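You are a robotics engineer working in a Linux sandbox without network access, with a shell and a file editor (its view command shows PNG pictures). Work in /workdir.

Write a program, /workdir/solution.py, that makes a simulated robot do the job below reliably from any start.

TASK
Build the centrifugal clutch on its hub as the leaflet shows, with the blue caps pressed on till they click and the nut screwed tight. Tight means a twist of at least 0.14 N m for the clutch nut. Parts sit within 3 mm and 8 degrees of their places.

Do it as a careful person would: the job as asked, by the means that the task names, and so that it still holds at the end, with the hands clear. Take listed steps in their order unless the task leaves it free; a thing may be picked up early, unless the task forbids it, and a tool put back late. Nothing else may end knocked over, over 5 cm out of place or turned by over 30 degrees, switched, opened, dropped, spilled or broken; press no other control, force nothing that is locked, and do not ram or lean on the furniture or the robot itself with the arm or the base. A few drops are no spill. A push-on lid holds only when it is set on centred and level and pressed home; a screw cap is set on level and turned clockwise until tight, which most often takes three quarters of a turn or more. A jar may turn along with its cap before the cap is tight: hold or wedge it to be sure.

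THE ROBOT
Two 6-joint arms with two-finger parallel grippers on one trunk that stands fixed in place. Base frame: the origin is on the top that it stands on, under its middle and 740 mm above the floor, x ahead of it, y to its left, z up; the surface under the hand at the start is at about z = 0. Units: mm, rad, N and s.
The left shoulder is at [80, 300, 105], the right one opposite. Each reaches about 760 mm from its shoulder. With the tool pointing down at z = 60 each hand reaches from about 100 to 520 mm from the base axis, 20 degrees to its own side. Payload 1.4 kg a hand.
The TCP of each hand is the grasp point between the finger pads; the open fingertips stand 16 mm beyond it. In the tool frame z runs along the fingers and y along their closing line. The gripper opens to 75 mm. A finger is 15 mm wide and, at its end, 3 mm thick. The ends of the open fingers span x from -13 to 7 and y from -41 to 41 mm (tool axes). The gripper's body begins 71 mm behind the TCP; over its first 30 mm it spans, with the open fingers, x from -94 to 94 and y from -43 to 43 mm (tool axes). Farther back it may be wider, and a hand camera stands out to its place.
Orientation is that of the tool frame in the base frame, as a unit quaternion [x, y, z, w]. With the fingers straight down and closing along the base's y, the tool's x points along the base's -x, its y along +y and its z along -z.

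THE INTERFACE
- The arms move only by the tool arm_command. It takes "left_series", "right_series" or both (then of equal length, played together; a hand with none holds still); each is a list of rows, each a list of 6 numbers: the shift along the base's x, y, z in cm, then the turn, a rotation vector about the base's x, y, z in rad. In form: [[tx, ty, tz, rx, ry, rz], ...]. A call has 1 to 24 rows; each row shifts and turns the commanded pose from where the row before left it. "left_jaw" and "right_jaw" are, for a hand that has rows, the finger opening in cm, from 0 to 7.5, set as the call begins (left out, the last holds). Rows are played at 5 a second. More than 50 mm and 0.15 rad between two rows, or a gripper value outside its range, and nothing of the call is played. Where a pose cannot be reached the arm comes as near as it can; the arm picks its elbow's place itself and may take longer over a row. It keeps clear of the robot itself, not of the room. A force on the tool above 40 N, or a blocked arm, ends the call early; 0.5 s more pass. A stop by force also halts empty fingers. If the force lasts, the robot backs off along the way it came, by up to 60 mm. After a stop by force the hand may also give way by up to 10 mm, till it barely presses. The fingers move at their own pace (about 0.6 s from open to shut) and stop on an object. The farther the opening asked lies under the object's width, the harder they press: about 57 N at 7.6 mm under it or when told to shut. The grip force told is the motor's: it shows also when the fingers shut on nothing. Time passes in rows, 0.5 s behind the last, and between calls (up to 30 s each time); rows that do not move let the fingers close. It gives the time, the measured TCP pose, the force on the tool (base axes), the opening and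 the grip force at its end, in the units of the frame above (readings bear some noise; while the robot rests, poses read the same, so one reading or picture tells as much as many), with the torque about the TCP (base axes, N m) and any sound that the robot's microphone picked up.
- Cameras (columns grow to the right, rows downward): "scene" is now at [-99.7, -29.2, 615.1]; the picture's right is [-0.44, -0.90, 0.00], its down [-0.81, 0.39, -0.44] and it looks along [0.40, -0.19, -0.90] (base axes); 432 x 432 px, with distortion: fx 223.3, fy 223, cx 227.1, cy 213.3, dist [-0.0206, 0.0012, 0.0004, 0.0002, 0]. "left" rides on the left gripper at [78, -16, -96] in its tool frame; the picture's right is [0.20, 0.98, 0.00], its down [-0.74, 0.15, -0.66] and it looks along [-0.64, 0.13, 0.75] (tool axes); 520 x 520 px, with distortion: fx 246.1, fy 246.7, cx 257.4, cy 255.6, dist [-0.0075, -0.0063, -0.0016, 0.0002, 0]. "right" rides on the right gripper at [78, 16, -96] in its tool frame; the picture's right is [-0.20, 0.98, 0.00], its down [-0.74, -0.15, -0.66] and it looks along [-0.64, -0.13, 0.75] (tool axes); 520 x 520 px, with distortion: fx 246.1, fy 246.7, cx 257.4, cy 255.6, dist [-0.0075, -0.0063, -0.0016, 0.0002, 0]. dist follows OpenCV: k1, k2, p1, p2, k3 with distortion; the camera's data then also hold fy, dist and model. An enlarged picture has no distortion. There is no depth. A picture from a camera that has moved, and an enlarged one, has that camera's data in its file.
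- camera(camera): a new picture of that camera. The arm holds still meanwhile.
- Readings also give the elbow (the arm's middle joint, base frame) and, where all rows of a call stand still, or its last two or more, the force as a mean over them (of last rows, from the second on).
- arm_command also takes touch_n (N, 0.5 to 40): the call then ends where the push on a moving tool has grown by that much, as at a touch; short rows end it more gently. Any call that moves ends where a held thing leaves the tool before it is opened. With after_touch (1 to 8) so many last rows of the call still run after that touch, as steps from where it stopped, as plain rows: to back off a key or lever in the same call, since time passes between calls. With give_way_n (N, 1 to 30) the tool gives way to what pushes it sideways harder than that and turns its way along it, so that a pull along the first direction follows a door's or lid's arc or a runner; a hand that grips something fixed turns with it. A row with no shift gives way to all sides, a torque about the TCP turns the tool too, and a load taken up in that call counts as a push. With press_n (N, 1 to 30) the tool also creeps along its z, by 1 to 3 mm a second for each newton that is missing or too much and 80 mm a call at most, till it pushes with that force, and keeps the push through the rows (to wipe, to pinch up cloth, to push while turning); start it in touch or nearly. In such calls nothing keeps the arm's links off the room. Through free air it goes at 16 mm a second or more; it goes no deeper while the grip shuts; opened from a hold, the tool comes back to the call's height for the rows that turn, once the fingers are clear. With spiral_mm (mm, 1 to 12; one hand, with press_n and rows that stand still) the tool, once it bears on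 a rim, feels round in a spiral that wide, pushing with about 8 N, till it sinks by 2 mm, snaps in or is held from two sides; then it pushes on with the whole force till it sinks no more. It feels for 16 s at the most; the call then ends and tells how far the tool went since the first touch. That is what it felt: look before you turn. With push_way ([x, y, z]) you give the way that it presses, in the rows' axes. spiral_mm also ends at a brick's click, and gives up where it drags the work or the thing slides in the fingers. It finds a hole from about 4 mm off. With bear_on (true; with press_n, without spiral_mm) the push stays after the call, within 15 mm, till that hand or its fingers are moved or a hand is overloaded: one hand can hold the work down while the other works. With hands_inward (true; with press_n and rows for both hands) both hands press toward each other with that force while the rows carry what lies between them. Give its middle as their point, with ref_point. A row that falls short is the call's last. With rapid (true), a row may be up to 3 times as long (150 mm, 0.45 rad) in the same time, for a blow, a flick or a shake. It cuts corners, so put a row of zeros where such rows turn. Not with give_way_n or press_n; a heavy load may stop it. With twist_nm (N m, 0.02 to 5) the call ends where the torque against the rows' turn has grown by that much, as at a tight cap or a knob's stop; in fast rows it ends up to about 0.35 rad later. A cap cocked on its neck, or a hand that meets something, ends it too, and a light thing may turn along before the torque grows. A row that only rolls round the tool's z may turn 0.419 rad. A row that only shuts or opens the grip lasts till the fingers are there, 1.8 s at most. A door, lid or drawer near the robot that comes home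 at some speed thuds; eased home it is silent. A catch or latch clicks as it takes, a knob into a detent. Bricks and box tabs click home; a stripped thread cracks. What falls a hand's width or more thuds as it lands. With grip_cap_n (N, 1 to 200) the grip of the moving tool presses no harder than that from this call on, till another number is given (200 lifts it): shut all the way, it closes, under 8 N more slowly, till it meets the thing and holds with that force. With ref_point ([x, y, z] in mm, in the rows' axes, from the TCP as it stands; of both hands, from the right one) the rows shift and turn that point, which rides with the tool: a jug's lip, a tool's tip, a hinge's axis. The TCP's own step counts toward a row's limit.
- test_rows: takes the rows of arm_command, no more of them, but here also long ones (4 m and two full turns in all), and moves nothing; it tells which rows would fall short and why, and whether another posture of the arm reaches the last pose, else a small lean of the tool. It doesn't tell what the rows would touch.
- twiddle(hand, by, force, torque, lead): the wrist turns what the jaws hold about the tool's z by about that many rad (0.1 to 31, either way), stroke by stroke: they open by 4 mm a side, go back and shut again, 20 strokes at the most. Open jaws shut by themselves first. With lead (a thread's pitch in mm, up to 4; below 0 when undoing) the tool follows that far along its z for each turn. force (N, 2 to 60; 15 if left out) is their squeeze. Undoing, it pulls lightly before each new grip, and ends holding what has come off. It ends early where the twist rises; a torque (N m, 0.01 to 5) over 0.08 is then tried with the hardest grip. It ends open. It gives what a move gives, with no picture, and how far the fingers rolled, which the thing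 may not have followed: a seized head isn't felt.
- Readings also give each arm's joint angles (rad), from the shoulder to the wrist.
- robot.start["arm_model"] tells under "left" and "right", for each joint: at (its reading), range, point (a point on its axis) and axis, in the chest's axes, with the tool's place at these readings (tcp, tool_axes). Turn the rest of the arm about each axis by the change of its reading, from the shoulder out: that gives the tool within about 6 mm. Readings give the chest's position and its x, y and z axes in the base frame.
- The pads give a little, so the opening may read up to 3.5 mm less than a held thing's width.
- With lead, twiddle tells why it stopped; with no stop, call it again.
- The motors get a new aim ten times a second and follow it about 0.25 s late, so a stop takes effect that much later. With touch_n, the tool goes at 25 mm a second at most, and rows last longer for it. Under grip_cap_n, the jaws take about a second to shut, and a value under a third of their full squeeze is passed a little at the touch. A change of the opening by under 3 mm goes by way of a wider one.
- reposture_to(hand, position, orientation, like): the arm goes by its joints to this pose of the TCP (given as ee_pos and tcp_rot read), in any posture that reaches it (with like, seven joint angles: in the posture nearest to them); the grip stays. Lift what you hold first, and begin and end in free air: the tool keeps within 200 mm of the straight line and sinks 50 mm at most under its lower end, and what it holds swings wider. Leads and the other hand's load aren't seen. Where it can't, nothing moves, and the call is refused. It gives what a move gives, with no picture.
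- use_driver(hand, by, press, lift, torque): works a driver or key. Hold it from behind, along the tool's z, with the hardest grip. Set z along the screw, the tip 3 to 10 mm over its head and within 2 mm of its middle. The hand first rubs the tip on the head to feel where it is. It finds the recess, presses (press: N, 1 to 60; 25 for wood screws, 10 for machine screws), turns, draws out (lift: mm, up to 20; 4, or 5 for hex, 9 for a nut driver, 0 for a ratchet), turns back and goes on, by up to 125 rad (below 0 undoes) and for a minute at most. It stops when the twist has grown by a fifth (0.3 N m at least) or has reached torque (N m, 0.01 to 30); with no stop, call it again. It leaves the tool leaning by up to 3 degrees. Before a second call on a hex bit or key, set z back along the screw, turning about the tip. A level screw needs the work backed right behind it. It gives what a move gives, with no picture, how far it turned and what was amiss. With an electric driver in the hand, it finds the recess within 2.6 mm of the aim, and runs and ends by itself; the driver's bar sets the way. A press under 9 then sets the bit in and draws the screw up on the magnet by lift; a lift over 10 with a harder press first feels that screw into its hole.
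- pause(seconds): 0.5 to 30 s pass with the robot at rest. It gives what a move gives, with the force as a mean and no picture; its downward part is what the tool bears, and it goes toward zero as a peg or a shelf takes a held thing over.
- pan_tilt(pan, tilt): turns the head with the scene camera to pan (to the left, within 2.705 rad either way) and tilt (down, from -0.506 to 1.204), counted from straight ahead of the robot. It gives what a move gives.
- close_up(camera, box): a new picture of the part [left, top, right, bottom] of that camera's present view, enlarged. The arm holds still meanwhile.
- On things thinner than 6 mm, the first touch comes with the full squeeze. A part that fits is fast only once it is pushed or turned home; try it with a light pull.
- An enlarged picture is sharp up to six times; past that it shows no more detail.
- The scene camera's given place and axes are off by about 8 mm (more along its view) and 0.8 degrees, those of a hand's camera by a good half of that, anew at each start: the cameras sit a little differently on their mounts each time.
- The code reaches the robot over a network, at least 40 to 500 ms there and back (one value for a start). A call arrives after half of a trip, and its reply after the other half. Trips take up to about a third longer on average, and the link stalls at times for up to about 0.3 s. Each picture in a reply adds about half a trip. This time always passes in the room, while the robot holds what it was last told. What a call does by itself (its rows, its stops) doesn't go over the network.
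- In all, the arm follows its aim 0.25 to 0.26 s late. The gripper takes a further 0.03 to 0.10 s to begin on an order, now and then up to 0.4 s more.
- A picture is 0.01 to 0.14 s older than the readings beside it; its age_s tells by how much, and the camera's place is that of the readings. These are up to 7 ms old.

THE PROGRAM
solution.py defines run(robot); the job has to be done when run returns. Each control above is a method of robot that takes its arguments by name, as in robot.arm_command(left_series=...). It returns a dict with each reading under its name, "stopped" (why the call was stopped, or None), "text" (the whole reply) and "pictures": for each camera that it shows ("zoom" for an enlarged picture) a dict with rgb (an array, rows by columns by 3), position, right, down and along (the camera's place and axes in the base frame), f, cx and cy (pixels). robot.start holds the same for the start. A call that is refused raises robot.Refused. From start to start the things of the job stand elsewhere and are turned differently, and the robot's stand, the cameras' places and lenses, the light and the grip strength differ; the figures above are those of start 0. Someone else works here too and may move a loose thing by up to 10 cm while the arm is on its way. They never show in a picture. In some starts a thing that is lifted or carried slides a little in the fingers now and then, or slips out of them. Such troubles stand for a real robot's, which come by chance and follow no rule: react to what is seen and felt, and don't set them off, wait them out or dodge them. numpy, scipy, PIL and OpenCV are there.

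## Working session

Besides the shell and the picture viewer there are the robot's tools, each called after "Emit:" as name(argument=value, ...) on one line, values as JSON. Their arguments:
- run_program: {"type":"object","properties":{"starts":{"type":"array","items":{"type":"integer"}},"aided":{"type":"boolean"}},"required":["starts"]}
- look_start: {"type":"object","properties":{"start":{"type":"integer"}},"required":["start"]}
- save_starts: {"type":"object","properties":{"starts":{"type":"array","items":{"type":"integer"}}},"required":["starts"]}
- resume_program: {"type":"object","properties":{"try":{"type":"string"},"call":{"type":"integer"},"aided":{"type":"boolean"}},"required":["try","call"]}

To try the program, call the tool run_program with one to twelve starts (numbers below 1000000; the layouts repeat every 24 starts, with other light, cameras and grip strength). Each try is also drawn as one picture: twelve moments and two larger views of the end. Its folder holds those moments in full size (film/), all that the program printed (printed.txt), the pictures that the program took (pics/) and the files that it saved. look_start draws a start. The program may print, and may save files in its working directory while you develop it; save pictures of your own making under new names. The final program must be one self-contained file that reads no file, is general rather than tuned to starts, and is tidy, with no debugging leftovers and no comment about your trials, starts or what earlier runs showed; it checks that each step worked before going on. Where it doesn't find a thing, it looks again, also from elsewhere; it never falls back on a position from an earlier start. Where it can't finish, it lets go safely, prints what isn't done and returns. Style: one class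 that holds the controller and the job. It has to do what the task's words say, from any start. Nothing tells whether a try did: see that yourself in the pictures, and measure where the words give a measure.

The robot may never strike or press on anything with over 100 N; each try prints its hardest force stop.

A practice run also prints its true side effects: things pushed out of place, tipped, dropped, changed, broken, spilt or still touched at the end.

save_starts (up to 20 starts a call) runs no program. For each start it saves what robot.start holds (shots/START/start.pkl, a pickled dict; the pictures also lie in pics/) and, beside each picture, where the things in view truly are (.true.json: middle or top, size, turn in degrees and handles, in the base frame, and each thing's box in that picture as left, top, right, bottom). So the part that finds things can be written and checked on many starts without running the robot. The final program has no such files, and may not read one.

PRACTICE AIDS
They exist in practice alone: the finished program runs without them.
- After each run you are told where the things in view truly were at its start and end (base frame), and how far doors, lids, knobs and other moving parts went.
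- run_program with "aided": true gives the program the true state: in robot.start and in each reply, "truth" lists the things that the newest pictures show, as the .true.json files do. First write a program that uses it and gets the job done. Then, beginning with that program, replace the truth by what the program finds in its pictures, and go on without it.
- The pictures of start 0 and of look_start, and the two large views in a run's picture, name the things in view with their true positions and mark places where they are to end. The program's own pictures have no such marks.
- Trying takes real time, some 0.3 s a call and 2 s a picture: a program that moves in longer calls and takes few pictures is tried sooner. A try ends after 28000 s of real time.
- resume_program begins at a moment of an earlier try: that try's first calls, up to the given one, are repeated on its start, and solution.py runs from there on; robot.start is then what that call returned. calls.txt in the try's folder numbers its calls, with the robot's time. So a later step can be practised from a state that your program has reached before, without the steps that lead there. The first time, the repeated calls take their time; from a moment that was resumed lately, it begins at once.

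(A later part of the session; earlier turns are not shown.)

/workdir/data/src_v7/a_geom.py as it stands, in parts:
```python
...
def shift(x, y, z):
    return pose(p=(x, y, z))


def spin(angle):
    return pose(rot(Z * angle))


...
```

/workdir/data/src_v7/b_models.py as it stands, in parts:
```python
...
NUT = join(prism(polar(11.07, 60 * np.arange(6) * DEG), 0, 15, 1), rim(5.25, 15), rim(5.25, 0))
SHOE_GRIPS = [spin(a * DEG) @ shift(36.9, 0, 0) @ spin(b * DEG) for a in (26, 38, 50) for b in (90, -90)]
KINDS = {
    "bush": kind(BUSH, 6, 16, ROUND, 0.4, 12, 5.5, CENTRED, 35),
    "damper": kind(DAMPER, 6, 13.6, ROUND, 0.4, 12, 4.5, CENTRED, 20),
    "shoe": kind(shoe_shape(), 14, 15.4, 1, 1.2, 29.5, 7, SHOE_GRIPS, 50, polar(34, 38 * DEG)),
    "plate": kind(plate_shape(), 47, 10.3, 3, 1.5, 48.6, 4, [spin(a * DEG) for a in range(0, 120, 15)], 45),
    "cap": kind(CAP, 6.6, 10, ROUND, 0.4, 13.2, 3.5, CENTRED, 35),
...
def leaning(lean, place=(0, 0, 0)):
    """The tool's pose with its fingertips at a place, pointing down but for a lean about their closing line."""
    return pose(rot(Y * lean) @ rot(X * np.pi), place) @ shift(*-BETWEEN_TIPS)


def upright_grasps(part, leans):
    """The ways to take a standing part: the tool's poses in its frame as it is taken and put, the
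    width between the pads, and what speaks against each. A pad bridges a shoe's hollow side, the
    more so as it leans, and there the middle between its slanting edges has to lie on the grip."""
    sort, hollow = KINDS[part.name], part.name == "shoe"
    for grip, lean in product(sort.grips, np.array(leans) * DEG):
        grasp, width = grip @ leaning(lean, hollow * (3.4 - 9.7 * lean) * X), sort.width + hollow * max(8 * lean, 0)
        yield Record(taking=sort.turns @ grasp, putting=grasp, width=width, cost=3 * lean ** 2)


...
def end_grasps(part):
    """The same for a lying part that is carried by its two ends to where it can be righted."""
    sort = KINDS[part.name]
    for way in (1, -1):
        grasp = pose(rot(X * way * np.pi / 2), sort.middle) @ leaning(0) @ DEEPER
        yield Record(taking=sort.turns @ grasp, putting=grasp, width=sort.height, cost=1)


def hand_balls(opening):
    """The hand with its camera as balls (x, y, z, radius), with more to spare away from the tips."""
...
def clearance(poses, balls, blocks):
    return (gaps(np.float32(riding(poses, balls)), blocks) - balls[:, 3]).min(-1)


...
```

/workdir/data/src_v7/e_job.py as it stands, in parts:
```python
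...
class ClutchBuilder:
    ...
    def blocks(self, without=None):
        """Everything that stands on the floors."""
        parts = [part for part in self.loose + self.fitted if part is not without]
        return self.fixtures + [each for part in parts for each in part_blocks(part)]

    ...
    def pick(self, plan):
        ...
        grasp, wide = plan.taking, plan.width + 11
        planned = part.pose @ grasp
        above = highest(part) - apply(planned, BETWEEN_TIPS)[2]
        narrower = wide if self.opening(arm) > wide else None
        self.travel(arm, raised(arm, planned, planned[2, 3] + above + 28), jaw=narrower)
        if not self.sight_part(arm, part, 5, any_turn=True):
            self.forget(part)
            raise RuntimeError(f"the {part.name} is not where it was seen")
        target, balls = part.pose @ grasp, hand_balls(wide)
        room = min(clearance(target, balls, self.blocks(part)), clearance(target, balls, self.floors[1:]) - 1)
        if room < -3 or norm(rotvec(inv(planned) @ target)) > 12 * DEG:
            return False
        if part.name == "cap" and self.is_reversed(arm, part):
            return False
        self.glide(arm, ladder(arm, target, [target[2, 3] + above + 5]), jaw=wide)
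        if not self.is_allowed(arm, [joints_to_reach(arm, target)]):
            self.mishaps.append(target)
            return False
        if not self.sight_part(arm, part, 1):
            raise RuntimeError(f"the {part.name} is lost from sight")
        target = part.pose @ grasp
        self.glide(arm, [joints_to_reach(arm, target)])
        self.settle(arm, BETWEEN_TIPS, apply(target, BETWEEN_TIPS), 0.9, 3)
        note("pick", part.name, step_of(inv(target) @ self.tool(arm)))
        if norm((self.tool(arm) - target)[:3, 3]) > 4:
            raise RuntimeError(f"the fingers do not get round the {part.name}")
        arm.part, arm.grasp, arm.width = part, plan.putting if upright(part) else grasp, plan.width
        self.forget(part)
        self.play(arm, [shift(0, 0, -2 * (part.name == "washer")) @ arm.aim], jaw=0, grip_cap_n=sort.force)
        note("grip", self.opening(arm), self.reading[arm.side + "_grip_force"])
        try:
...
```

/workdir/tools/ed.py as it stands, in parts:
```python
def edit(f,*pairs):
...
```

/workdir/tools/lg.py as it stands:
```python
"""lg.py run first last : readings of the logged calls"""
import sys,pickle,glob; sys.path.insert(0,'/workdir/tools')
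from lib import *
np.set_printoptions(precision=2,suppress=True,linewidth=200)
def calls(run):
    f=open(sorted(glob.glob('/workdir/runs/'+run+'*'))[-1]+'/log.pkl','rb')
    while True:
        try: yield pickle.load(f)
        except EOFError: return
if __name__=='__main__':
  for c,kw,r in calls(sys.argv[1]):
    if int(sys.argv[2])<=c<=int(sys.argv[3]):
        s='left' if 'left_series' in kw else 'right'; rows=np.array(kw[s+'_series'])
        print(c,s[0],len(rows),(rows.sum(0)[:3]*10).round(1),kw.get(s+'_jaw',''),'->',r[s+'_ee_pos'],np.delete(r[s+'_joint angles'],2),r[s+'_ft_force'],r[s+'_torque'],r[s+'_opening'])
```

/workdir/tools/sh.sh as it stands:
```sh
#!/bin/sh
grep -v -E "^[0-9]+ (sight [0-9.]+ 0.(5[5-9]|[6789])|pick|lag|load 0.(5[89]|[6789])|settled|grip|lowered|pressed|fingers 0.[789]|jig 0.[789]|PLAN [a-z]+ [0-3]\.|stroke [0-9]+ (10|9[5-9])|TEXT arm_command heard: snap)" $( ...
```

```bash
cd /workdir && cat > /tmp/e.py <<'E'
import sys; sys.path.insert(0,'/workdir/tools')
from ed import edit
edit('src/b_models.py','''SHOE_GRIPS = [spin(a * DEG) @ shift(36.9, 0, 0) @ spin(b * DEG) for a in (26, 38, 50) for b in (90, -90)]
''','''SHOE_GRIPS = [spin(a * DEG) @ shift(36.9, 0, up) @ spin(b * DEG)
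              for a, up in ((26, 0), (38, 0), (50, 0), (38, 3)) for b in (90, -90)]
''','''    sort, hollow = KINDS[part.name], part.name == "shoe"
    for grip, lean in product(sort.grips, np.array(leans) * DEG):
        grasp, width = grip @ leaning(lean, hollow * (3.4 - 9.7 * lean) * X), sort.width + hollow * max(8 * lean, 0)
        yield Record(taking=sort.turns @ grasp, putting=grasp, width=width, cost=3 * lean ** 2)
''','''    sort = KINDS[part.name]
    for grip, lean in product(sort.grips, np.array(leans) * DEG):
        in_hollow = (sort.height - grip[2, 3]) * (part.name == "shoe")
        grasp, bridged = grip @ leaning(lean, in_hollow * (0.4 - 1.15 * lean) * X), in_hollow * max(-lean, 0)
        cost = 3 * lean ** 2 + 0.1 * bridged ** 2 + 0.5 * (grip - sort.grips[0])[2, 3]
        yield Record(taking=sort.turns @ grasp, putting=grasp, width=sort.width + bridged, cost=cost)
''')
edit('src/e_job.py','''        target, balls = part.pose @ grasp, hand_balls(wide)
        room = min(clearance(target, balls, self.blocks(part)), clearance(target, balls, self.floors[1:]) - 1)
''','''        target = part.pose @ grasp
        room = clearance(target, hand_balls(wide), self.blocks(part) + self.floors[1:])
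''')
E
python3 /tmp/e.py; cat tools/lib.py | head -20; for s in 147 159 152 196; do echo == $s; tools/sh.sh 052_start$s | grep -v -E "^[0-9]+:|SURVEY|close" | cut -c1-200; done
```

```text
import sys,pickle,glob; sys.path[:0]=['/workdir/tools']
for _f in sorted(glob.glob('/workdir/src/[a-z]_*.py')): exec(compile(open(_f).read(),_f,'exec'))
def note(*a):
    if a[0] is None: a[1].found,a[1].ring,a[1].tint,a[1].colour,a[1].bench=a[2:]
from mont import mont
np.set_printoptions(precision=2,suppress=True,linewidth=200)
def load(f):
    d=pickle.load(open(f,'rb'))
    for p in d['log']: p['rgb']=cv2.imdecode(p['rgb'],1)
    return d
def draw(view,items,k=1):
    im=cv2.resize(view.rgb[...,::-1].copy(),None,fx=k,fy=k,interpolation=cv2.INTER_CUBIC)
    for i,(form,T) in enumerate(items):
        for u in visible_edges(view,form,T,items[:i]+items[i+1:])[1]:
            cv2.circle(im,tuple(np.round(((u+.5)*k-.5)*8).astype(int)),7,[(0,255,0),(255,0,255),(255,255,0)][i%3],-1,cv2.LINE_AA,3)
    return im
def getmos(s):
    m=pickle.load(open(f'/workdir/data/mos{s}.pkl','rb')); m.smooth=cv2.GaussianBlur(np.float32(m.rgb),(0,0),.8); return m
== 147
160 TEXT test_rows every row is in reach
164 TEXT test_rows every row is in reach
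171 TEXT test_rows every row is in reach
333 ends 0.91 0.66
367 ends 0.86 0.69
406 TEXT test_rows every row is in reach
409 ends 0.86 0.70
411 TEXT test_rows every row is in reach
420 TEXT test_rows every row is in reach
490 TEXT arm_command stopped in row 10 (right hand): the held thing left the tool; the commanded pose is now the measured one
490 TROUBLE the right arm was stopped: stopped in row 10 (right hand): the held thing left the tool; the commanded pose is now the measured one
519 LAG [22.5 1.6 20.9 -0.2 5.4 -0.9]
520 TROUBLE the right arm does not get to its goal
522 SETDOWN 1.22 -2.13 [-0.5 -0.0 -0.9] [-0.1 -0.9 2.7]
603 sight 0.6 0.18 0.25 [2.8 0.6 1.0 -0.1 -0.3 -0.0]
629 pulled 101.71 [-4.5 2.1 -11.3]
704 TEXT arm_command stopped in row 9 (left hand): the torque grew by the amount asked; the commanded pose is now the measured one
705 stroke 8 94.31 18.40 -0.01 0.39 [-0.5 -1.1 -0.4]
709 UNDONE []
== 159
84 TEXT test_rows every row is in reach
88 TEXT test_rows every row is in reach
95 TEXT test_rows every row is in reach
251 PLAN shoe inf 6.09
262 SETDOWN 0.54 -0.79 [-0.1 0.0 -1.0] [1.0 -1.1 1.7]
265 PLAN shoe 4.38 4.38
270 TEXT test_rows every row is in reach
323 ends 0.86 0.68
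355 ends 0.95 0.69
386 PLAN cap 4.84 4.84
387 TEXT test_rows left hand would fall short: row 23, 24 (row 23: the arm would meet the robot's body; short by 25.0 mm and 0.035 rad; no clear posture reaches the last pose from here; it does with t
388 TEXT test_rows left hand would fall short: row 23, 24 (row 23: the arm would meet the robot's body; short by 16.0 mm and 0.052 rad; no clear posture reaches the last pose from here; it does with t
389 TEXT test_rows left hand would fall short: row 23, 24 (row 23: the arm would meet the robot's body; short by 27.0 mm and 0.035 rad; no clear posture reaches the last pose from here; it does with t
390 TEXT test_rows left hand would fall short: row 23, 24 (row 23: the arm would meet the robot's body; short by 17.0 mm and 0.052 rad; no clear posture reaches the last pose from here; it does with t
391 TEXT test_rows left hand would fall short: row 23, 24 (row 23: the arm would meet the robot's body; short by 18.0 mm and 0.07 rad; no clear posture reaches the last pose from here; it does with th
392 TEXT test_rows left hand would fall short: row 23, 24 (row 23: the arm would meet the robot's body; short by 16.0 mm and 0.07 rad; no clear posture reaches the last pose from here; it does with th
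393 TEXT test_rows left hand would fall short: row 23, 24 (row 23: the arm would meet the robot's body; short by 19.0 mm and 0.07 rad; no clear posture reaches the last pose from here; it does with th
394 TEXT test_rows left hand would fall short: row 24 (row 24: the arm would meet the robot's body; short by 50.0 mm and 0.052 rad; no clear posture reaches the last pose from here; it does with the t
395 TEXT test_rows left hand would fall short: row 24 (row 24: the arm would meet the robot's body; short by 48.0 mm and 0.07 rad; no clear posture reaches the last pose from here; it does with the to
396 TEXT test_rows left hand would fall short: row 24 (row 24: the arm would meet the robot's body; short by 50.0 mm and 0.052 rad; no clear posture reaches the last pose from here; it does with the t
397 TEXT test_rows left hand would fall short: row 24 (row 24: the arm would meet the robot's body; short by 47.0 mm and 0.07 rad; no clear posture reaches the last pose from here; it does with the to
398 TEXT test_rows left hand would fall short: row 24 (row 24: the arm would meet the robot's body; short by 51.0 mm and 0.052 rad; no clear posture reaches the last pose from here; it does with the t
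399 TEXT test_rows left hand would fall short: row 24 (row 24: the arm would meet the robot's body; short by 47.0 mm and 0.07 rad; no clear posture reaches the last pose from here; it does with the to
400 TEXT test_rows left hand would fall short: row 24 (row 24: the arm would meet the robot's body; short by 50.0 mm and 0.052 rad; no clear posture reaches the last pose from here; it does with the t
401 TEXT test_rows left hand would fall short: row 24 (row 24: the arm would meet the robot's body; short by 51.0 mm and 0.052 rad; no clear posture reaches the last pose from here; it does with the t
402 TEXT test_rows left hand would fall short: row 24 (row 24: the arm would meet the robot's body; short by 48.0 mm and 0.07 rad; no clear posture reaches the last pose from here; it does with the to
403 TEXT test_rows left hand would fall short: row 24 (row 24: the arm would meet the robot's body; short by 50.0 mm and 0.052 rad; no clear posture reaches the last pose from here; it does with the t
405 TEXT arm_command left hand out of reach, approached as far as the arm can: row 14 (row 14: the arm would meet the robot's body; short by 17.0 mm and 0.052 rad)
406 TEXT test_rows left hand would fall short: row 1, 2 (row 1: the arm would meet the robot's body; short by 38.0 mm and 0.087 rad; no clear posture reaches the last pose from here; it does with the 
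407 TEXT test_rows left hand would fall short: row 1, 2 (row 1: the arm would meet the robot's body; short by 24.0 mm and 0.087 rad; no clear posture reaches the last pose from here; it does with the 
408 TEXT test_rows left hand would fall short: row 1, 2, 3 (row 1: the arm would meet the robot's body; short by 9.0 mm and 0.052 rad; no clear posture reaches the last pose from here; it does with th
409 TEXT test_rows left hand would fall short: row 4, 5 (row 4: the arm would meet the robot's body; short by 15.0 mm and 0.087 rad; no clear posture reaches the last pose from here; it does with the 
410 TEXT test_rows left hand would fall short: row 6, 7 (row 6: the arm would meet the robot's body; short by 25.0 mm and 0.07 rad; no clear posture reaches the last pose from here; it does with the t
411 TEXT test_rows left hand would fall short: row 9, 10 (row 9: the arm would meet the robot's body; short by 15.0 mm and 0.087 rad; no clear posture reaches the last pose from here; it does with the
412 TEXT test_rows left hand would fall short: row 10, 11 (row 10: the arm would meet the robot's body; short by 13.0 mm and 0.087 rad; no clear posture reaches the last pose from here; it does with t
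413 TEXT test_rows left hand would fall short: row 12, 13 (row 12: the arm would meet the robot's body; short by 15.0 mm and 0.087 rad; no clear posture reaches the last pose from here; it does with t
414 TEXT test_rows left hand would fall short: row 14, 15 (row 14: the arm would meet the robot's body; short by 14.0 mm and 0.087 rad; no clear posture reaches the last pose from here; it does with t
415 TEXT test_rows left hand would fall short: row 16, 17 (row 16: the arm would meet the robot's body; short by 15.0 mm and 0.087 rad; no clear posture reaches the last pose from here; it does with t
416 TEXT test_rows left hand would fall short: row 18, 19 (row 18: the arm would meet the robot's body; short by 15.0 mm and 0.105 rad; no clear posture reaches the last pose from here; it does with t
417 TEXT test_rows left hand would fall short: row 20, 21 (row 20: the arm would meet the robot's body; short by 15.0 mm and 0.087 rad; no clear posture reaches the last pose from here; it does with t
418 TEXT test_rows left hand would fall short: row 23, 24 (row 23: the arm would meet the robot's body; short by 15.0 mm and 0.105 rad; no clear posture reaches the last pose from here; it does with t
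419 TEXT test_rows left hand would fall short: row 22, 23 (row 22: the arm would meet the robot's body; short by 13.0 mm and 0.087 rad; no clear posture reaches the last pose from here; it does with t
420 TEXT test_rows left hand would fall short: row 22, 23 (row 22: the arm would meet the robot's body; short by 14.0 mm and 0.087 rad; no clear posture reaches the last pose from here; it does with t
421 TEXT test_rows left hand would fall short: row 11, 12, 23, 24 (row 11: joint 4 at its end (1 is at the shoulder); short by 6.0 mm and 0.0 rad; no clear posture reaches the last pose from here; it 
422 TEXT test_rows left hand would fall short: row 11, 13, 23, 24 (row 11: joint 4 at its end (1 is at the shoulder); short by 11.0 mm and 0.017 rad; no clear posture reaches the last pose from here; 
423 TEXT test_rows left hand would fall short: row 11, 12, 23, 24 (row 11: joint 4 at its end (1 is at the shoulder); short by 6.0 mm and 0.0 rad; no clear posture reaches the last pose from here; it 
424 TEXT test_rows left hand would fall short: row 22, 23 (row 22: the arm would meet the robot's body; short by 14.0 mm and 0.087 rad; no clear posture reaches the last pose from here; it does with t
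425 TEXT test_rows left hand would fall short: row 11, 13, 23, 24 (row 11: joint 4 at its end (1 is at the shoulder); short by 11.0 mm and 0.017 rad; no clear posture reaches the last pose from here; 
426 TEXT test_rows left hand would fall short: row 22, 23 (row 22: the arm would meet the robot's body; short by 13.0 mm and 0.087 rad; no clear posture reaches the last pose from here; it does with t
427 TEXT test_rows left hand would fall short: row 23, 24 (row 23: the arm would meet the robot's body; short by 15.0 mm and 0.105 rad; no clear posture reaches the last pose from here; it does with t
428 TEXT arm_command left hand out of reach, approached as far as the arm can: row 12 (row 12: joint 4 at its end (1 is at the shoulder); short by 6.0 mm and 0.0 rad)
429 TEXT test_rows left hand would fall short: row 8, 9 (row 8: the arm would meet the robot's body; short by 26.0 mm and 0.122 rad; no clear posture reaches the last pose from here; it does with the 
430 TEXT test_rows left hand would fall short: row 8, 9 (row 8: the arm would meet the robot's body; short by 9.0 mm and 0.052 rad; no clear posture reaches the last pose from here; it does with the t
431 TEXT test_rows left hand would fall short: row 9, 10 (row 9: the arm would meet the robot's body; short by 12.0 mm and 0.105 rad; no clear posture reaches the last pose from here; it does with the
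432 TEXT test_rows left hand would fall short: row 9, 10 (row 9: the arm would meet the robot's body; short by 5.0 mm and 0.052 rad; no clear posture reaches the last pose from here; it does with the 
433 TEXT test_rows left hand would fall short: row 9, 10 (row 9: the arm would meet the robot's body; short by 10.0 mm and 0.07 rad; no clear posture reaches the last pose from here; it does with the 
434 TEXT test_rows left hand would fall short: row 9, 10 (row 9: the arm would meet the robot's body; short by 5.0 mm and 0.052 rad; no clear posture reaches the last pose from here; it does with the 
435 TEXT test_rows left hand would fall short: row 11 (row 11: the arm would meet the robot's body; short by 35.0 mm and 0.105 rad; no clear posture reaches the last pose from here; it does with the t
436 TEXT test_rows left hand would fall short: row 10, 11 (row 10: the arm would meet the robot's body; short by 5.0 mm and 0.052 rad; no clear posture reaches the last pose from here; it does with th
437 TEXT test_rows left hand would fall short: row 12 (row 12: the arm would meet the robot's body; short by 34.0 mm and 0.105 rad; no clear posture reaches the last pose from here; it does with the t
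438 TEXT test_rows left hand would fall short: row 12, 13 (row 12: the arm would meet the robot's body; short by 5.0 mm and 0.052 rad; no clear posture reaches the last pose from here; it does with th
439 TEXT test_rows left hand would fall short: row 13 (row 13: the arm would meet the robot's body; short by 33.0 mm and 0.105 rad; no clear posture reaches the last pose from here; it does with the t
440 TEXT test_rows left hand would fall short: row 12, 13 (row 12: the arm would meet the robot's body; short by 5.0 mm and 0.052 rad; no clear posture reaches the last pose from here; it does with th
441 TEXT test_rows left hand would fall short: row 11, 12 (row 11: the arm would meet the robot's body; short by 4.0 mm and 0.035 rad; no clear posture reaches the last pose from here; it does with th
442 TEXT test_rows left hand would fall short: row 12 (row 12: the arm would meet the robot's body; short by 35.0 mm and 0.105 rad; no clear posture reaches the last pose from here; it does with the t
443 TEXT test_rows left hand would fall short: row 12, 13 (row 12: the arm would meet the robot's body; short by 4.0 mm and 0.035 rad; no clear posture reaches the last pose from here; it does with th
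444 TEXT test_rows left hand would fall short: row 17 (row 17: the arm would meet the robot's body; short by 34.0 mm and 0.105 rad; no clear posture reaches the last pose from here; it does with the t
445 TEXT test_rows left hand would fall short: row 18, 19 (row 18: the arm would meet the robot's body; short by 5.0 mm and 0.052 rad; no clear posture reaches the last pose from here; it does with th
446 TEXT test_rows left hand would fall short: row 17 (row 17: the arm would meet the robot's body; short by 34.0 mm and 0.105 rad; no clear posture reaches the last pose from here; it does with the t
447 TEXT test_rows left hand would fall short: row 12, 13 (row 12: the arm would meet the robot's body; short by 4.0 mm and 0.035 rad; no clear posture reaches the last pose from here; it does with th
448 TEXT test_rows left hand would fall short: row 18, 19 (row 18: the arm would meet the robot's body; short by 5.0 mm and 0.052 rad; no clear posture reaches the last pose from here; it does with th
449 TEXT test_rows left hand would fall short: row 12 (row 12: the arm would meet the robot's body; short by 35.0 mm and 0.105 rad; no clear posture reaches the last pose from here; it does with the t
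450 TEXT test_rows left hand would fall short: row 11, 12 (row 11: the arm would meet the robot's body; short by 4.0 mm and 0.035 rad; no clear posture reaches the last pose from here; it does with th
451 TEXT arm_command left hand out of reach, approached as far as the arm can: row 17 (row 17: the arm would meet the robot's body; short by 26.0 mm and 0.07 rad) | the left forearm leant on something
451 LAG [0.0 0.0 0.0 0.0 0.0 0.0]
452 TROUBLE the left arm does not get to its goal
455 TEXT test_rows every row is in reach
483 TEXT test_rows every row is in reach
487 ends 0.93 0.68
489 TEXT test_rows every row is in reach
495 TEXT test_rows every row is in reach
515 PLAN bearing 4.34 4.34
549 TEXT arm_command heard: thud | stopped in row 13 (right hand): the held thing left the tool; the commanded pose is now the measured one
549 TROUBLE the right arm was stopped: stopped in row 13 (right hand): the held thing left the tool; the commanded pose is now the measured one
581 load 0.51 0.95 [-2.0 -0.3 -2.6 0.2 3.2 6.7]
602 sight 5.1 0.08 1.00 [-0.2 12.2 -9.3 0.2 1.5 0.0]
602 TROUBLE the washer is not where it was seen
649 sight 0.6 0.23 0.17 [-0.6 -4.5 -0.7 -0.1 -0.1 0.0]
677 pulled 101.51 [-5.3 -4.4 -7.1]
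746 stroke 6 94.99 18.00 -0.02 -0.02 [2.0 0.9 0.8]
752 TEXT arm_command stopped in row 10 (right hand): the torque grew by the amount asked; the commanded pose is now the measured one
753 stroke 6 94.26 18.00 -0.02 0.34 [2.2 0.5 1.3]
757 UNDONE []
== 152
182 PLAN damper 4.33 4.20
196 SETDOWN 0.44 -0.40 [-0.4 0.0 -0.9] [0.7 0.2 6.2]
235 TEXT arm_command stopped in row 1 (right hand): the held thing left the tool; the commanded pose is now the measured one
235 TROUBLE the right arm was stopped: stopped in row 1 (right hand): the held thing left the tool; the commanded pose is now the measured one
312 PLAN shoe inf 5.71
316 TEXT test_rows every row is in reach
322 TEXT test_rows every row is in reach
324 SETDOWN 0.26 -1.02 [0.1 0.0 -1.0] [1.4 0.2 1.8]
327 PLAN shoe 4.07 4.07
333 TEXT test_rows every row is in reach
342 TROUBLE the shoe is not between the fingers
367 PLAN shoe 5.95 5.95
425 ends 0.95 0.69
456 ends 0.84 0.69
492 ends 0.92 0.68
494 TEXT test_rows every row is in reach
500 TEXT test_rows every row is in reach
526 PLAN bearing 4.03 4.03
599 sight 0.6 0.23 0.24 [-3.5 2.7 -0.5 -0.2 0.5 0.0]
599 PLAN nut inf 2.33
610 SETDOWN 0.10 1.19 [0.0 0.0 -1.0] [0.2 -2.0 4.6]
636 pulled 101.73 [-4.5 -3.1 -6.1]
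711 TEXT arm_command stopped in row 9 (right hand): the torque grew by the amount asked; the commanded pose is now the measured one
712 stroke 7 94.34 18.20 0.12 0.38 [0.2 0.1 0.5]
717 TEXT arm_command stopped in row 3 (right hand): the torque grew by the amount asked; the commanded pose is now the measured one
718 stroke 3 93.58 18.20 0.12 0.41 [2.3 0.7 0.6]
723 TEXT arm_command stopped in row 2 (right hand): the torque grew by the amount asked; the commanded pose is now the measured one
724 stroke 4 92.95 18.20 0.12 0.49 [1.6 0.2 0.3]
728 UNDONE []
== 196
141 load 0.57 0.58 [0.9 -0.1 3.2 0.7 1.2 0.0]
208 PLAN shoe 4.03 4.03
231 PLAN shoe 10.39 8.96
233 PLAN shoe 14.44 12.30
235 PLAN shoe 11.85 9.64
237 PLAN shoe 12.11 9.76
250 SETDOWN 0.76 3.07 [-0.0 -0.0 -1.0] [-0.6 -0.4 6.4]
254 TEXT test_rows every row is in reach
266 TROUBLE the shoe is not between the fingers
286 PLAN shoe 4.13 4.13
341 ends 0.88 0.69
371 ends 0.88 0.64
408 ends 0.87 0.69
435 PLAN bearing 10.26 5.90
446 SETDOWN 1.31 3.20 [-0.6 -0.0 -0.8] [-2.1 -0.7 7.6]
478 TEXT test_rows every row is in reach
503 PLAN washer 4.05 4.05
529 sight 0.6 0.16 0.25 [0.0 -0.1 -0.1 -0.0 0.2 -0.0]
529 PLAN nut inf inf
532 DRAG [-0.2 0.4 -1.6 -0.0 -0.2 -0.0] [-65.0 37.5 0.0]
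554 PLAN nut inf inf
558 DRAG [0.2 -0.5 0.7 -0.1 -0.3 -0.0] [-65.0 37.5 0.0]
580 PLAN nut inf 3.51
593 SETDOWN 0.69 2.95 [-0.5 0.0 -0.8] [-1.2 0.7 6.4]
615 pulled 101.69 [-3.6 1.2 -7.4]
690 TEXT arm_command stopped in row 9 (right hand): the torque grew by the amount asked; the commanded pose is now the measured one
691 stroke 7 94.41 18.10 0.08 0.40 [0.8 -2.0 0.5]
695 UNDONE []
```

```bash
cd /workdir && grep -E "^(387|405|428|451) TEXT" runs/052_start159/trace.txt | cut -c1-600; python3 tools/lg.py 052_start159 451 454 | cut -c1-500; grep -l "leant" runs/0[45]*/trace.txt; grep -h "leant" runs/0[45]*/trace.txt | sed 's/.*| the/the/' | cut -c1-250
```

```text
387 TEXT test_rows left hand would fall short: row 23, 24 (row 23: the arm would meet the robot's body; short by 25.0 mm and 0.035 rad; no clear posture reaches the last pose from here; it does with the tool turned by [0.0, 0.244, 0.105] rad about the base axes)
405 TEXT arm_command left hand out of reach, approached as far as the arm can: row 14 (row 14: the arm would meet the robot's body; short by 17.0 mm and 0.052 rad)
428 TEXT arm_command left hand out of reach, approached as far as the arm can: row 12 (row 12: joint 4 at its end (1 is at the shoulder); short by 6.0 mm and 0.0 rad)
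451 TEXT arm_command left hand out of reach, approached as far as the arm can: row 17 (row 17: the arm would meet the robot's body; short by 26.0 mm and 0.07 rad) | the left forearm leant on something, up to 11 N
451 l 19 [  -3.4   -4.  -230. ]  -> [17.2, 174.9, 92.4] [ 1.74 -0.11  2.15  1.38  1.49  0.19] [1.2, 1.4, 1.5] [0.02, -0.04, -0.01] 2.1
452 l 1 [-0. -0. -0.]  -> [17.2, 174.9, 92.4] [ 1.74 -0.11  2.15  1.38  1.49  0.19] [0.5, 2.2, 1.2] [0.02, -0.08, -0.03] 2.1
453 l 1 [0. 0. 0.]  -> [17.2, 174.9, 92.4] [ 1.74 -0.11  2.15  1.38  1.49  0.19] [0.8, 1.2, 1.5] [0.03, -0.04, -0.02] 2.1
454 l 5 [ 0.8  0.5 30. ]  -> [18.4, 175.7, 119.4] [ 1.73 -0.12  2.05  1.5   1.49  0.18] [0.2, -0.8, -0.5] [-0.01, -0.02, -0.03] 2.1
runs/047_start119/trace.txt
runs/048_start124/trace.txt
runs/052_start159/trace.txt
390 TEXT arm_command the right forearm leant on something, up to 5 N
1026 TEXT arm_command the right forearm leant on something, up to 4 N
the left forearm leant on something, up to 11 N
```

```bash
cd /workdir && cat src/c_arm.py; cat tools/lg.py
```

```text
# ---------------------------------------------------------------- the arms
# Joint angles count about the axes below for both arms, from an arm stretched straight up.

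ARM_FEET = {"left": np.array([60.0, 300, 105]), "right": np.array([60.0, -300, 105])}
JOINT_AXES = [np.pad(np.cross(np.eye(3), axis), (0, 1)) for axis in (Z, Y, Y, Y, X, Z)]  # as cross products
LINKS = np.array([[20, 0, 0], [0, 0, 264], [-60, 0, 245], [0, 0, 74], [0, 0, 0], [44, 0, 166.3]])
JOINT_RANGE = np.array([[-2.58, -1.535, 0.3, -1.535, -1.535, -2.059],
                        [2.58, 2.059, 3.054, 1.535, 1.535, 2.059]])
REST = np.array([0, -0.6, 1.55, 0.4, 0, 0])
BACKLASH = 0.1 * DEG

# The mast and the arms' feet as capsules: start, run and radius.
BODY = [([26, 0, 0], 600 * Z - 261 * X, 6), ([-5, 0, 0], 13 * Z, 29),
        *[([x, y - 69, 25], 138 * Y, 16) for x, y, _ in ARM_FEET.values()],
        *[([x, y, 0], 97 * Z, 37) for x, y, _ in ARM_FEET.values()]]

# What makes an arm's readings differ from the truth: offsets of the six joints, and small steps
# of its foot, of its tool, and of its tool in the present posture alone. Usual values and spreads.
UNITS = np.r_[[DEG] * 6, [1, 1, 1, DEG, DEG, DEG] * 3]
USUAL_ERROR = UNITS * np.r_[0, 0.65, 0.2, 0, 0, 0, 0, 0, 0, 0, -1, 0, 1.3, 0, -0.8, 0, 0.15, -0.3, np.zeros(6)]
ERROR_SPREAD = UNITS * np.r_[1.2, 0.4, 0.5, 2.3, 1.5, 2.3, 10, 7, 2, 0.3, 0.3, 0.1,
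                             0.5, 0.5, 0.5, 0.3, 0.3, 0.2, 0.9, 0.9, 0.9, 0.3, 0.3, 0.25]


def tool_at(foot, joints):
    """The tool's pose for a set of joint angles, or for many."""
    T = shift(*foot)
    for axis, link, angle in zip(JOINT_AXES, LINKS, np.moveaxis(joints, -1, 0)[..., None, None]):
        T = T @ (np.eye(4) + np.sin(angle) * axis + (1 - np.cos(angle)) * (axis @ axis)) @ shift(*link)
    return T


def joints_for(foot, T):
    """The joint angles for a tool pose, or for many; out of range where it is out of reach."""
    R = T[..., :3, :3]
    wrist = T[..., :3, 3] - R @ LINKS[5] - foot
    turn = np.arctan2(wrist[..., 1], wrist[..., 0])
    cos, sin = np.cos(turn)[..., None], np.sin(turn)[..., None]
    outward, sideways = cos * R[..., 0, :] + sin * R[..., 1, :], cos * R[..., 1, :] - sin * R[..., 0, :]
    pitch = np.arctan2(outward[..., 2], R[..., 2, 2])
    pitch = wrap(pitch - 2) + 2
    out = norm(wrist[..., :2]) - LINKS[0, 0] - LINKS[3, 2] * np.sin(pitch)
    up = wrist[..., 2] - LINKS[3, 2] * np.cos(pitch)
    upper, fore = norm(LINKS[1:3])
    bend = np.arccos(np.clip((out ** 2 + up ** 2 - upper ** 2 - fore ** 2) / (2 * upper * fore), -1, 1))
    shoulder = np.arctan2(out, up) - np.arctan2(fore * np.sin(bend), upper + fore * np.cos(bend))
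    elbow = bend - np.arctan2(LINKS[2, 0], LINKS[2, 2])
    return np.stack([turn, shoulder, elbow, pitch - shoulder - elbow,
                     -np.arcsin(np.clip(sideways[..., 2], -1, 1)),
                     np.arctan2(sideways[..., 0], sideways[..., 1])], -1)


def slack(joints):
    """How far each joint is from its nearer limit."""
    return np.minimum(joints - JOINT_RANGE[0], JOINT_RANGE[1] - joints)


def body_gap(arm, joints, opening):
    """About how much nearer to its body the robot would let the hand come, for each set of joint angles."""
    balls = np.array([[91, -19 * np.sign(arm.foot[1]), -91, 36], [-45, 0, -176, 70]] +
                     [[x, side * y, z, radius] for side in (-1, 1) for x, y, z, radius in
                      ([-73, 25, -57, 52], [-8, 25, -57, 52], [-16, opening / 2, -20, 56], [0, opening / 2, 8, 44])])
    points, least = riding(tool_at(arm.foot, joints), balls), np.inf
    shoulder, elbow = (tool_at(arm.foot, joints[..., :count])[..., None, :3, 3] for count in (1, 2))
    for start, run, radius in [*BODY, (shoulder, elbow - shoulder, 20)]:
        along = np.clip(((points - start) * run).sum(-1) / norm(run) ** 2, 0, 1)[..., None]
        least = np.minimum(least, norm(points - start - along * run) - radius - balls[:, 3])
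    return least.min(-1)


def true_tool(arm, joints, error):
    """Where the tool is when the joints are read at these angles."""
    joints = joints + error[:6] + [arm.play, 0, 0, 0, 0, 0]
    return shift(*arm.foot) @ nudge(error[6:12]) @ tool_at(np.zeros(3), joints) @ nudge(error[12:18] + error[18:])


def joints_to_reach(arm, T):
    """The joint readings at which the tool truly is at this pose, or at these poses."""
    foot, tool = shift(*arm.foot) @ nudge(arm.error[6:12]), nudge(arm.error[12:18] + arm.error[18:])
    return joints_for(np.zeros(3), inv(foot) @ T @ inv(tool)) - arm.error[:6]


def true_joints(arm, T):
    """Where the joints themselves then stand: a wrist that is read askew also hides a longer or shorter reach."""
    return joints_for(-180 * arm.error[3] * X, inv(shift(*arm.foot) @ nudge(arm.error[6:12])) @ T)


def raised(arm, T, height, spare=0.01):
    """The pose lifted to a height, and leaning outward till elbow and wrist have so much to spare."""
    place = np.r_[T[:2, 3], height]
    across = np.cross(unit((place - arm.foot) * [1, 1, 0]), Z)
    poses = np.array([pose(rot(across * lean * DEG) @ T[:3, :3], place) for lean in range(0, 60, 2)])
    least = np.minimum(slack(joints_to_reach(arm, poses)), slack(true_joints(arm, poses)) + 0.02)
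    return poses[np.minimum(least[:, 2:4].min(1), spare).argmax()]


def ladder(arm, T, heights, spare=0.01):
    """The joint readings for a pose as it is lifted to each of these heights."""
    return [joints_to_reach(arm, raised(arm, T, height, spare)) for height in heights]


def sweep(foot, start, end):
    """Tool poses, a row apart, on the even way between two sets of joint angles."""
    fine = tool_at(foot, np.linspace(start, end, 9))
    steps = np.array([step_of(inv(a) @ b) for a, b in zip(fine, fine[1:])])
    rows = int(8 * max(norm(steps[:, :3]).max() / 42, norm(steps[:, 3:]).max() / 0.135)) + 1
    return list(tool_at(foot, np.linspace(start, end, rows + 1)[1:]))


def rows_along(way):
    """The rows of a command that lead from each of these poses to the next."""
    return [np.r_[(b - a)[:3, 3] / 10, rotvec(b @ inv(a))].tolist() for a, b in zip(way, way[1:])]
"""lg.py run first last : readings of the logged calls"""
import sys,pickle,glob; sys.path.insert(0,'/workdir/tools')
from lib import *
np.set_printoptions(precision=2,suppress=True,linewidth=200)
def calls(run):
    f=open(sorted(glob.glob('/workdir/runs/'+run+'*'))[-1]+'/log.pkl','rb')
    while True:
        try: yield pickle.load(f)
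        except EOFError: return
if __name__=='__main__':
  for c,kw,r in calls(sys.argv[1]):
    if int(sys.argv[2])<=c<=int(sys.argv[3]):
        s='left' if 'left_series' in kw else 'right'; rows=np.array(kw[s+'_series'])
        print(c,s[0],len(rows),(rows.sum(0)[:3]*10).round(1),kw.get(s+'_jaw',''),'->',r[s+'_ee_pos'],np.delete(r[s+'_joint angles'],2),r[s+'_ft_force'],r[s+'_torque'],r[s+'_opening'])
```

```bash
cd /workdir && python3 tools/lg.py 047_start119 388 391 | cut -c1-250; awk '$1>=384 && $1<=393' runs/047_start119/trace.txt | cut -c1-200; python3 tools/lg.py 048_start124 1020 1027 | cut -c1-250;  awk '$1>=1015 && $1<=1030' runs/048_start124/trace.txt | cut -c1-200; python3 tools/lg.py 052_start159 400 451 | cut -c1-250; cat runs/052_start159/printed.txt | tail -5; ls runs/052_start159 | grep -v -E "^(t0|ck|rd|sv|cl)"
```

```text
388 r 1 [ 2.3  1.8 -4. ]  -> [159.2, -248.8, 29.5] [ 0.56  0.13  2.29  1.2   1.61 -0.06] [0.1, 1.0, 1.3] [-0.05, 0.03, -0.07] 41.0
389 r 1 [-2.1 -0.9 -3.2]  -> [159.4, -248.8, 28.5] [ 0.56  0.13  2.3   1.19  1.61 -0.06] [3.6, 3.4, 3.1] [-0.73, 0.85, -0.08] 41.0
390 r 1 [3.  0.2 1.6]  -> [159.5, -249.5, 29.2] [ 0.55  0.13  2.29  1.2   1.61 -0.07] [-3.8, -1.4, 0.3] [-0.02, 0.01, -0.12] 41.0
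391 r 5 [ 0.  -0.8 30.8]  -> [162.3, -249.1, 56.4] [ 0.55  0.07  2.23  1.31  1.61 -0.07] [0.7, 1.1, -0.2] [0.05, 0.02, -0.06] 41.0
385 sight 1.5 0.76 1.00 [0.4 -0.2 -0.2 0.1 -0.4 -0.0]
386 TEXT arm_command right hand out of reach, approached as far as the arm can: row 1 (row 1: the arm would meet the robot's body; short by 6.0 mm and 0.0 rad)
386 lag [7.7 0.8 -10.3 0.2 0.7 -0.1]
389 pick shoe [-1.5 -0.8 -4.0 0.0 0.3 0.2]
389 TROUBLE the fingers do not get round the shoe
390 TEXT arm_command the right forearm leant on something, up to 5 N
391 lag [-3.7 -1.3 1.4 -0.1 -0.3 -0.0]
392 lag [-2.1 -4.0 0.3 -0.0 -0.0 0.2]
1026 r 24 [ 74.4 -24.1  22.1]  -> [-13.2, -182.1, 125.2] [ 1.42 -0.46  2.28  1.45  1.24  1.04] [-1.1, -0.1, 0.4] [0.06, 0.04, -0.05] 33.3
1027 r 3 [ -0.4   0.4 -21.8]  -> [-13.8, -182.1, 103.4] [ 1.43 -0.45  2.36  1.36  1.24  1.04] [0.0, 0.8, 0.7] [-0.01, 0.02, 0.02] 33.3
1015 lag [0.4 0.4 1.6 0.5 -0.3 0.3]
1021 SURVEY 7 
1022 TEXT test_rows right hand would fall short: row 8, 9, 10, 11, 12, 13, 14, 15, 16, 17, 18, 19 (row 8: the arm would meet the robot's body; short by 3.0 mm and 0.07 rad; another posture of the arm 
1023 TEXT test_rows right hand would fall short: row 9, 10, 11, 12, 13, 14, 15, 16, 17, 18, 19, 20 (row 9: the arm would meet the robot's body; short by 4.0 mm and 0.105 rad; another posture of the ar
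1024 TEXT test_rows right hand would fall short: row 9, 10, 11, 12, 13, 14, 15, 16, 17, 18, 19, 20 (row 9: the arm would meet the robot's body; short by 5.0 mm and 0.122 rad; another posture of the ar
1025 TEXT test_rows every row is in reach
1026 TEXT arm_command the right forearm leant on something, up to 4 N
1027 lag [0.6 -0.4 -0.3 -0.4 0.4 -0.1]
404 l 24 [-312.5  141.2  204.7]  -> [23.4, 138.0, 309.7] [ 1.59 -0.55  1.5   1.52  1.46  0.34] [0.8, -0.7, 2.2] [0.01, 0.02, 0.01] 2.1
405 l 17 [  -9.8   36.2 -253.9]  -> [15.4, 172.3, 108.9] [ 1.74 -0.07  2.07  1.47  1.49  0.19] [0.5, 1.1, 2.2] [-0.01, 0.0, 0.02] 2.1
428 l 24 [-0.3  1.3 -2. ]  -> [17.7, 177.9, 285.4] [ 1.72 -0.7   1.64  1.53  1.47  0.18] [-1.4, 0.9, -5.0] [-0.06, 0.03, 0.06] 2.1
451 l 19 [  -3.4   -4.  -230. ]  -> [17.2, 174.9, 92.4] [ 1.74 -0.11  2.15  1.38  1.49  0.19] [1.2, 1.4, 1.5] [0.02, -0.04, -0.01] 2.1
Trying again: the left arm does not get to its goal.
Trying again: the right arm was stopped: stopped in row 13 (right hand): the held thing left the tool; the commanded pose is now the measured one.
Trying again: the washer is not where it was seen.
The clutch is built.
calls.txt
end.jpg
film
film.png
log.pkl
pics
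printed.txt
solution.py
trace.txt
views.pkl
```

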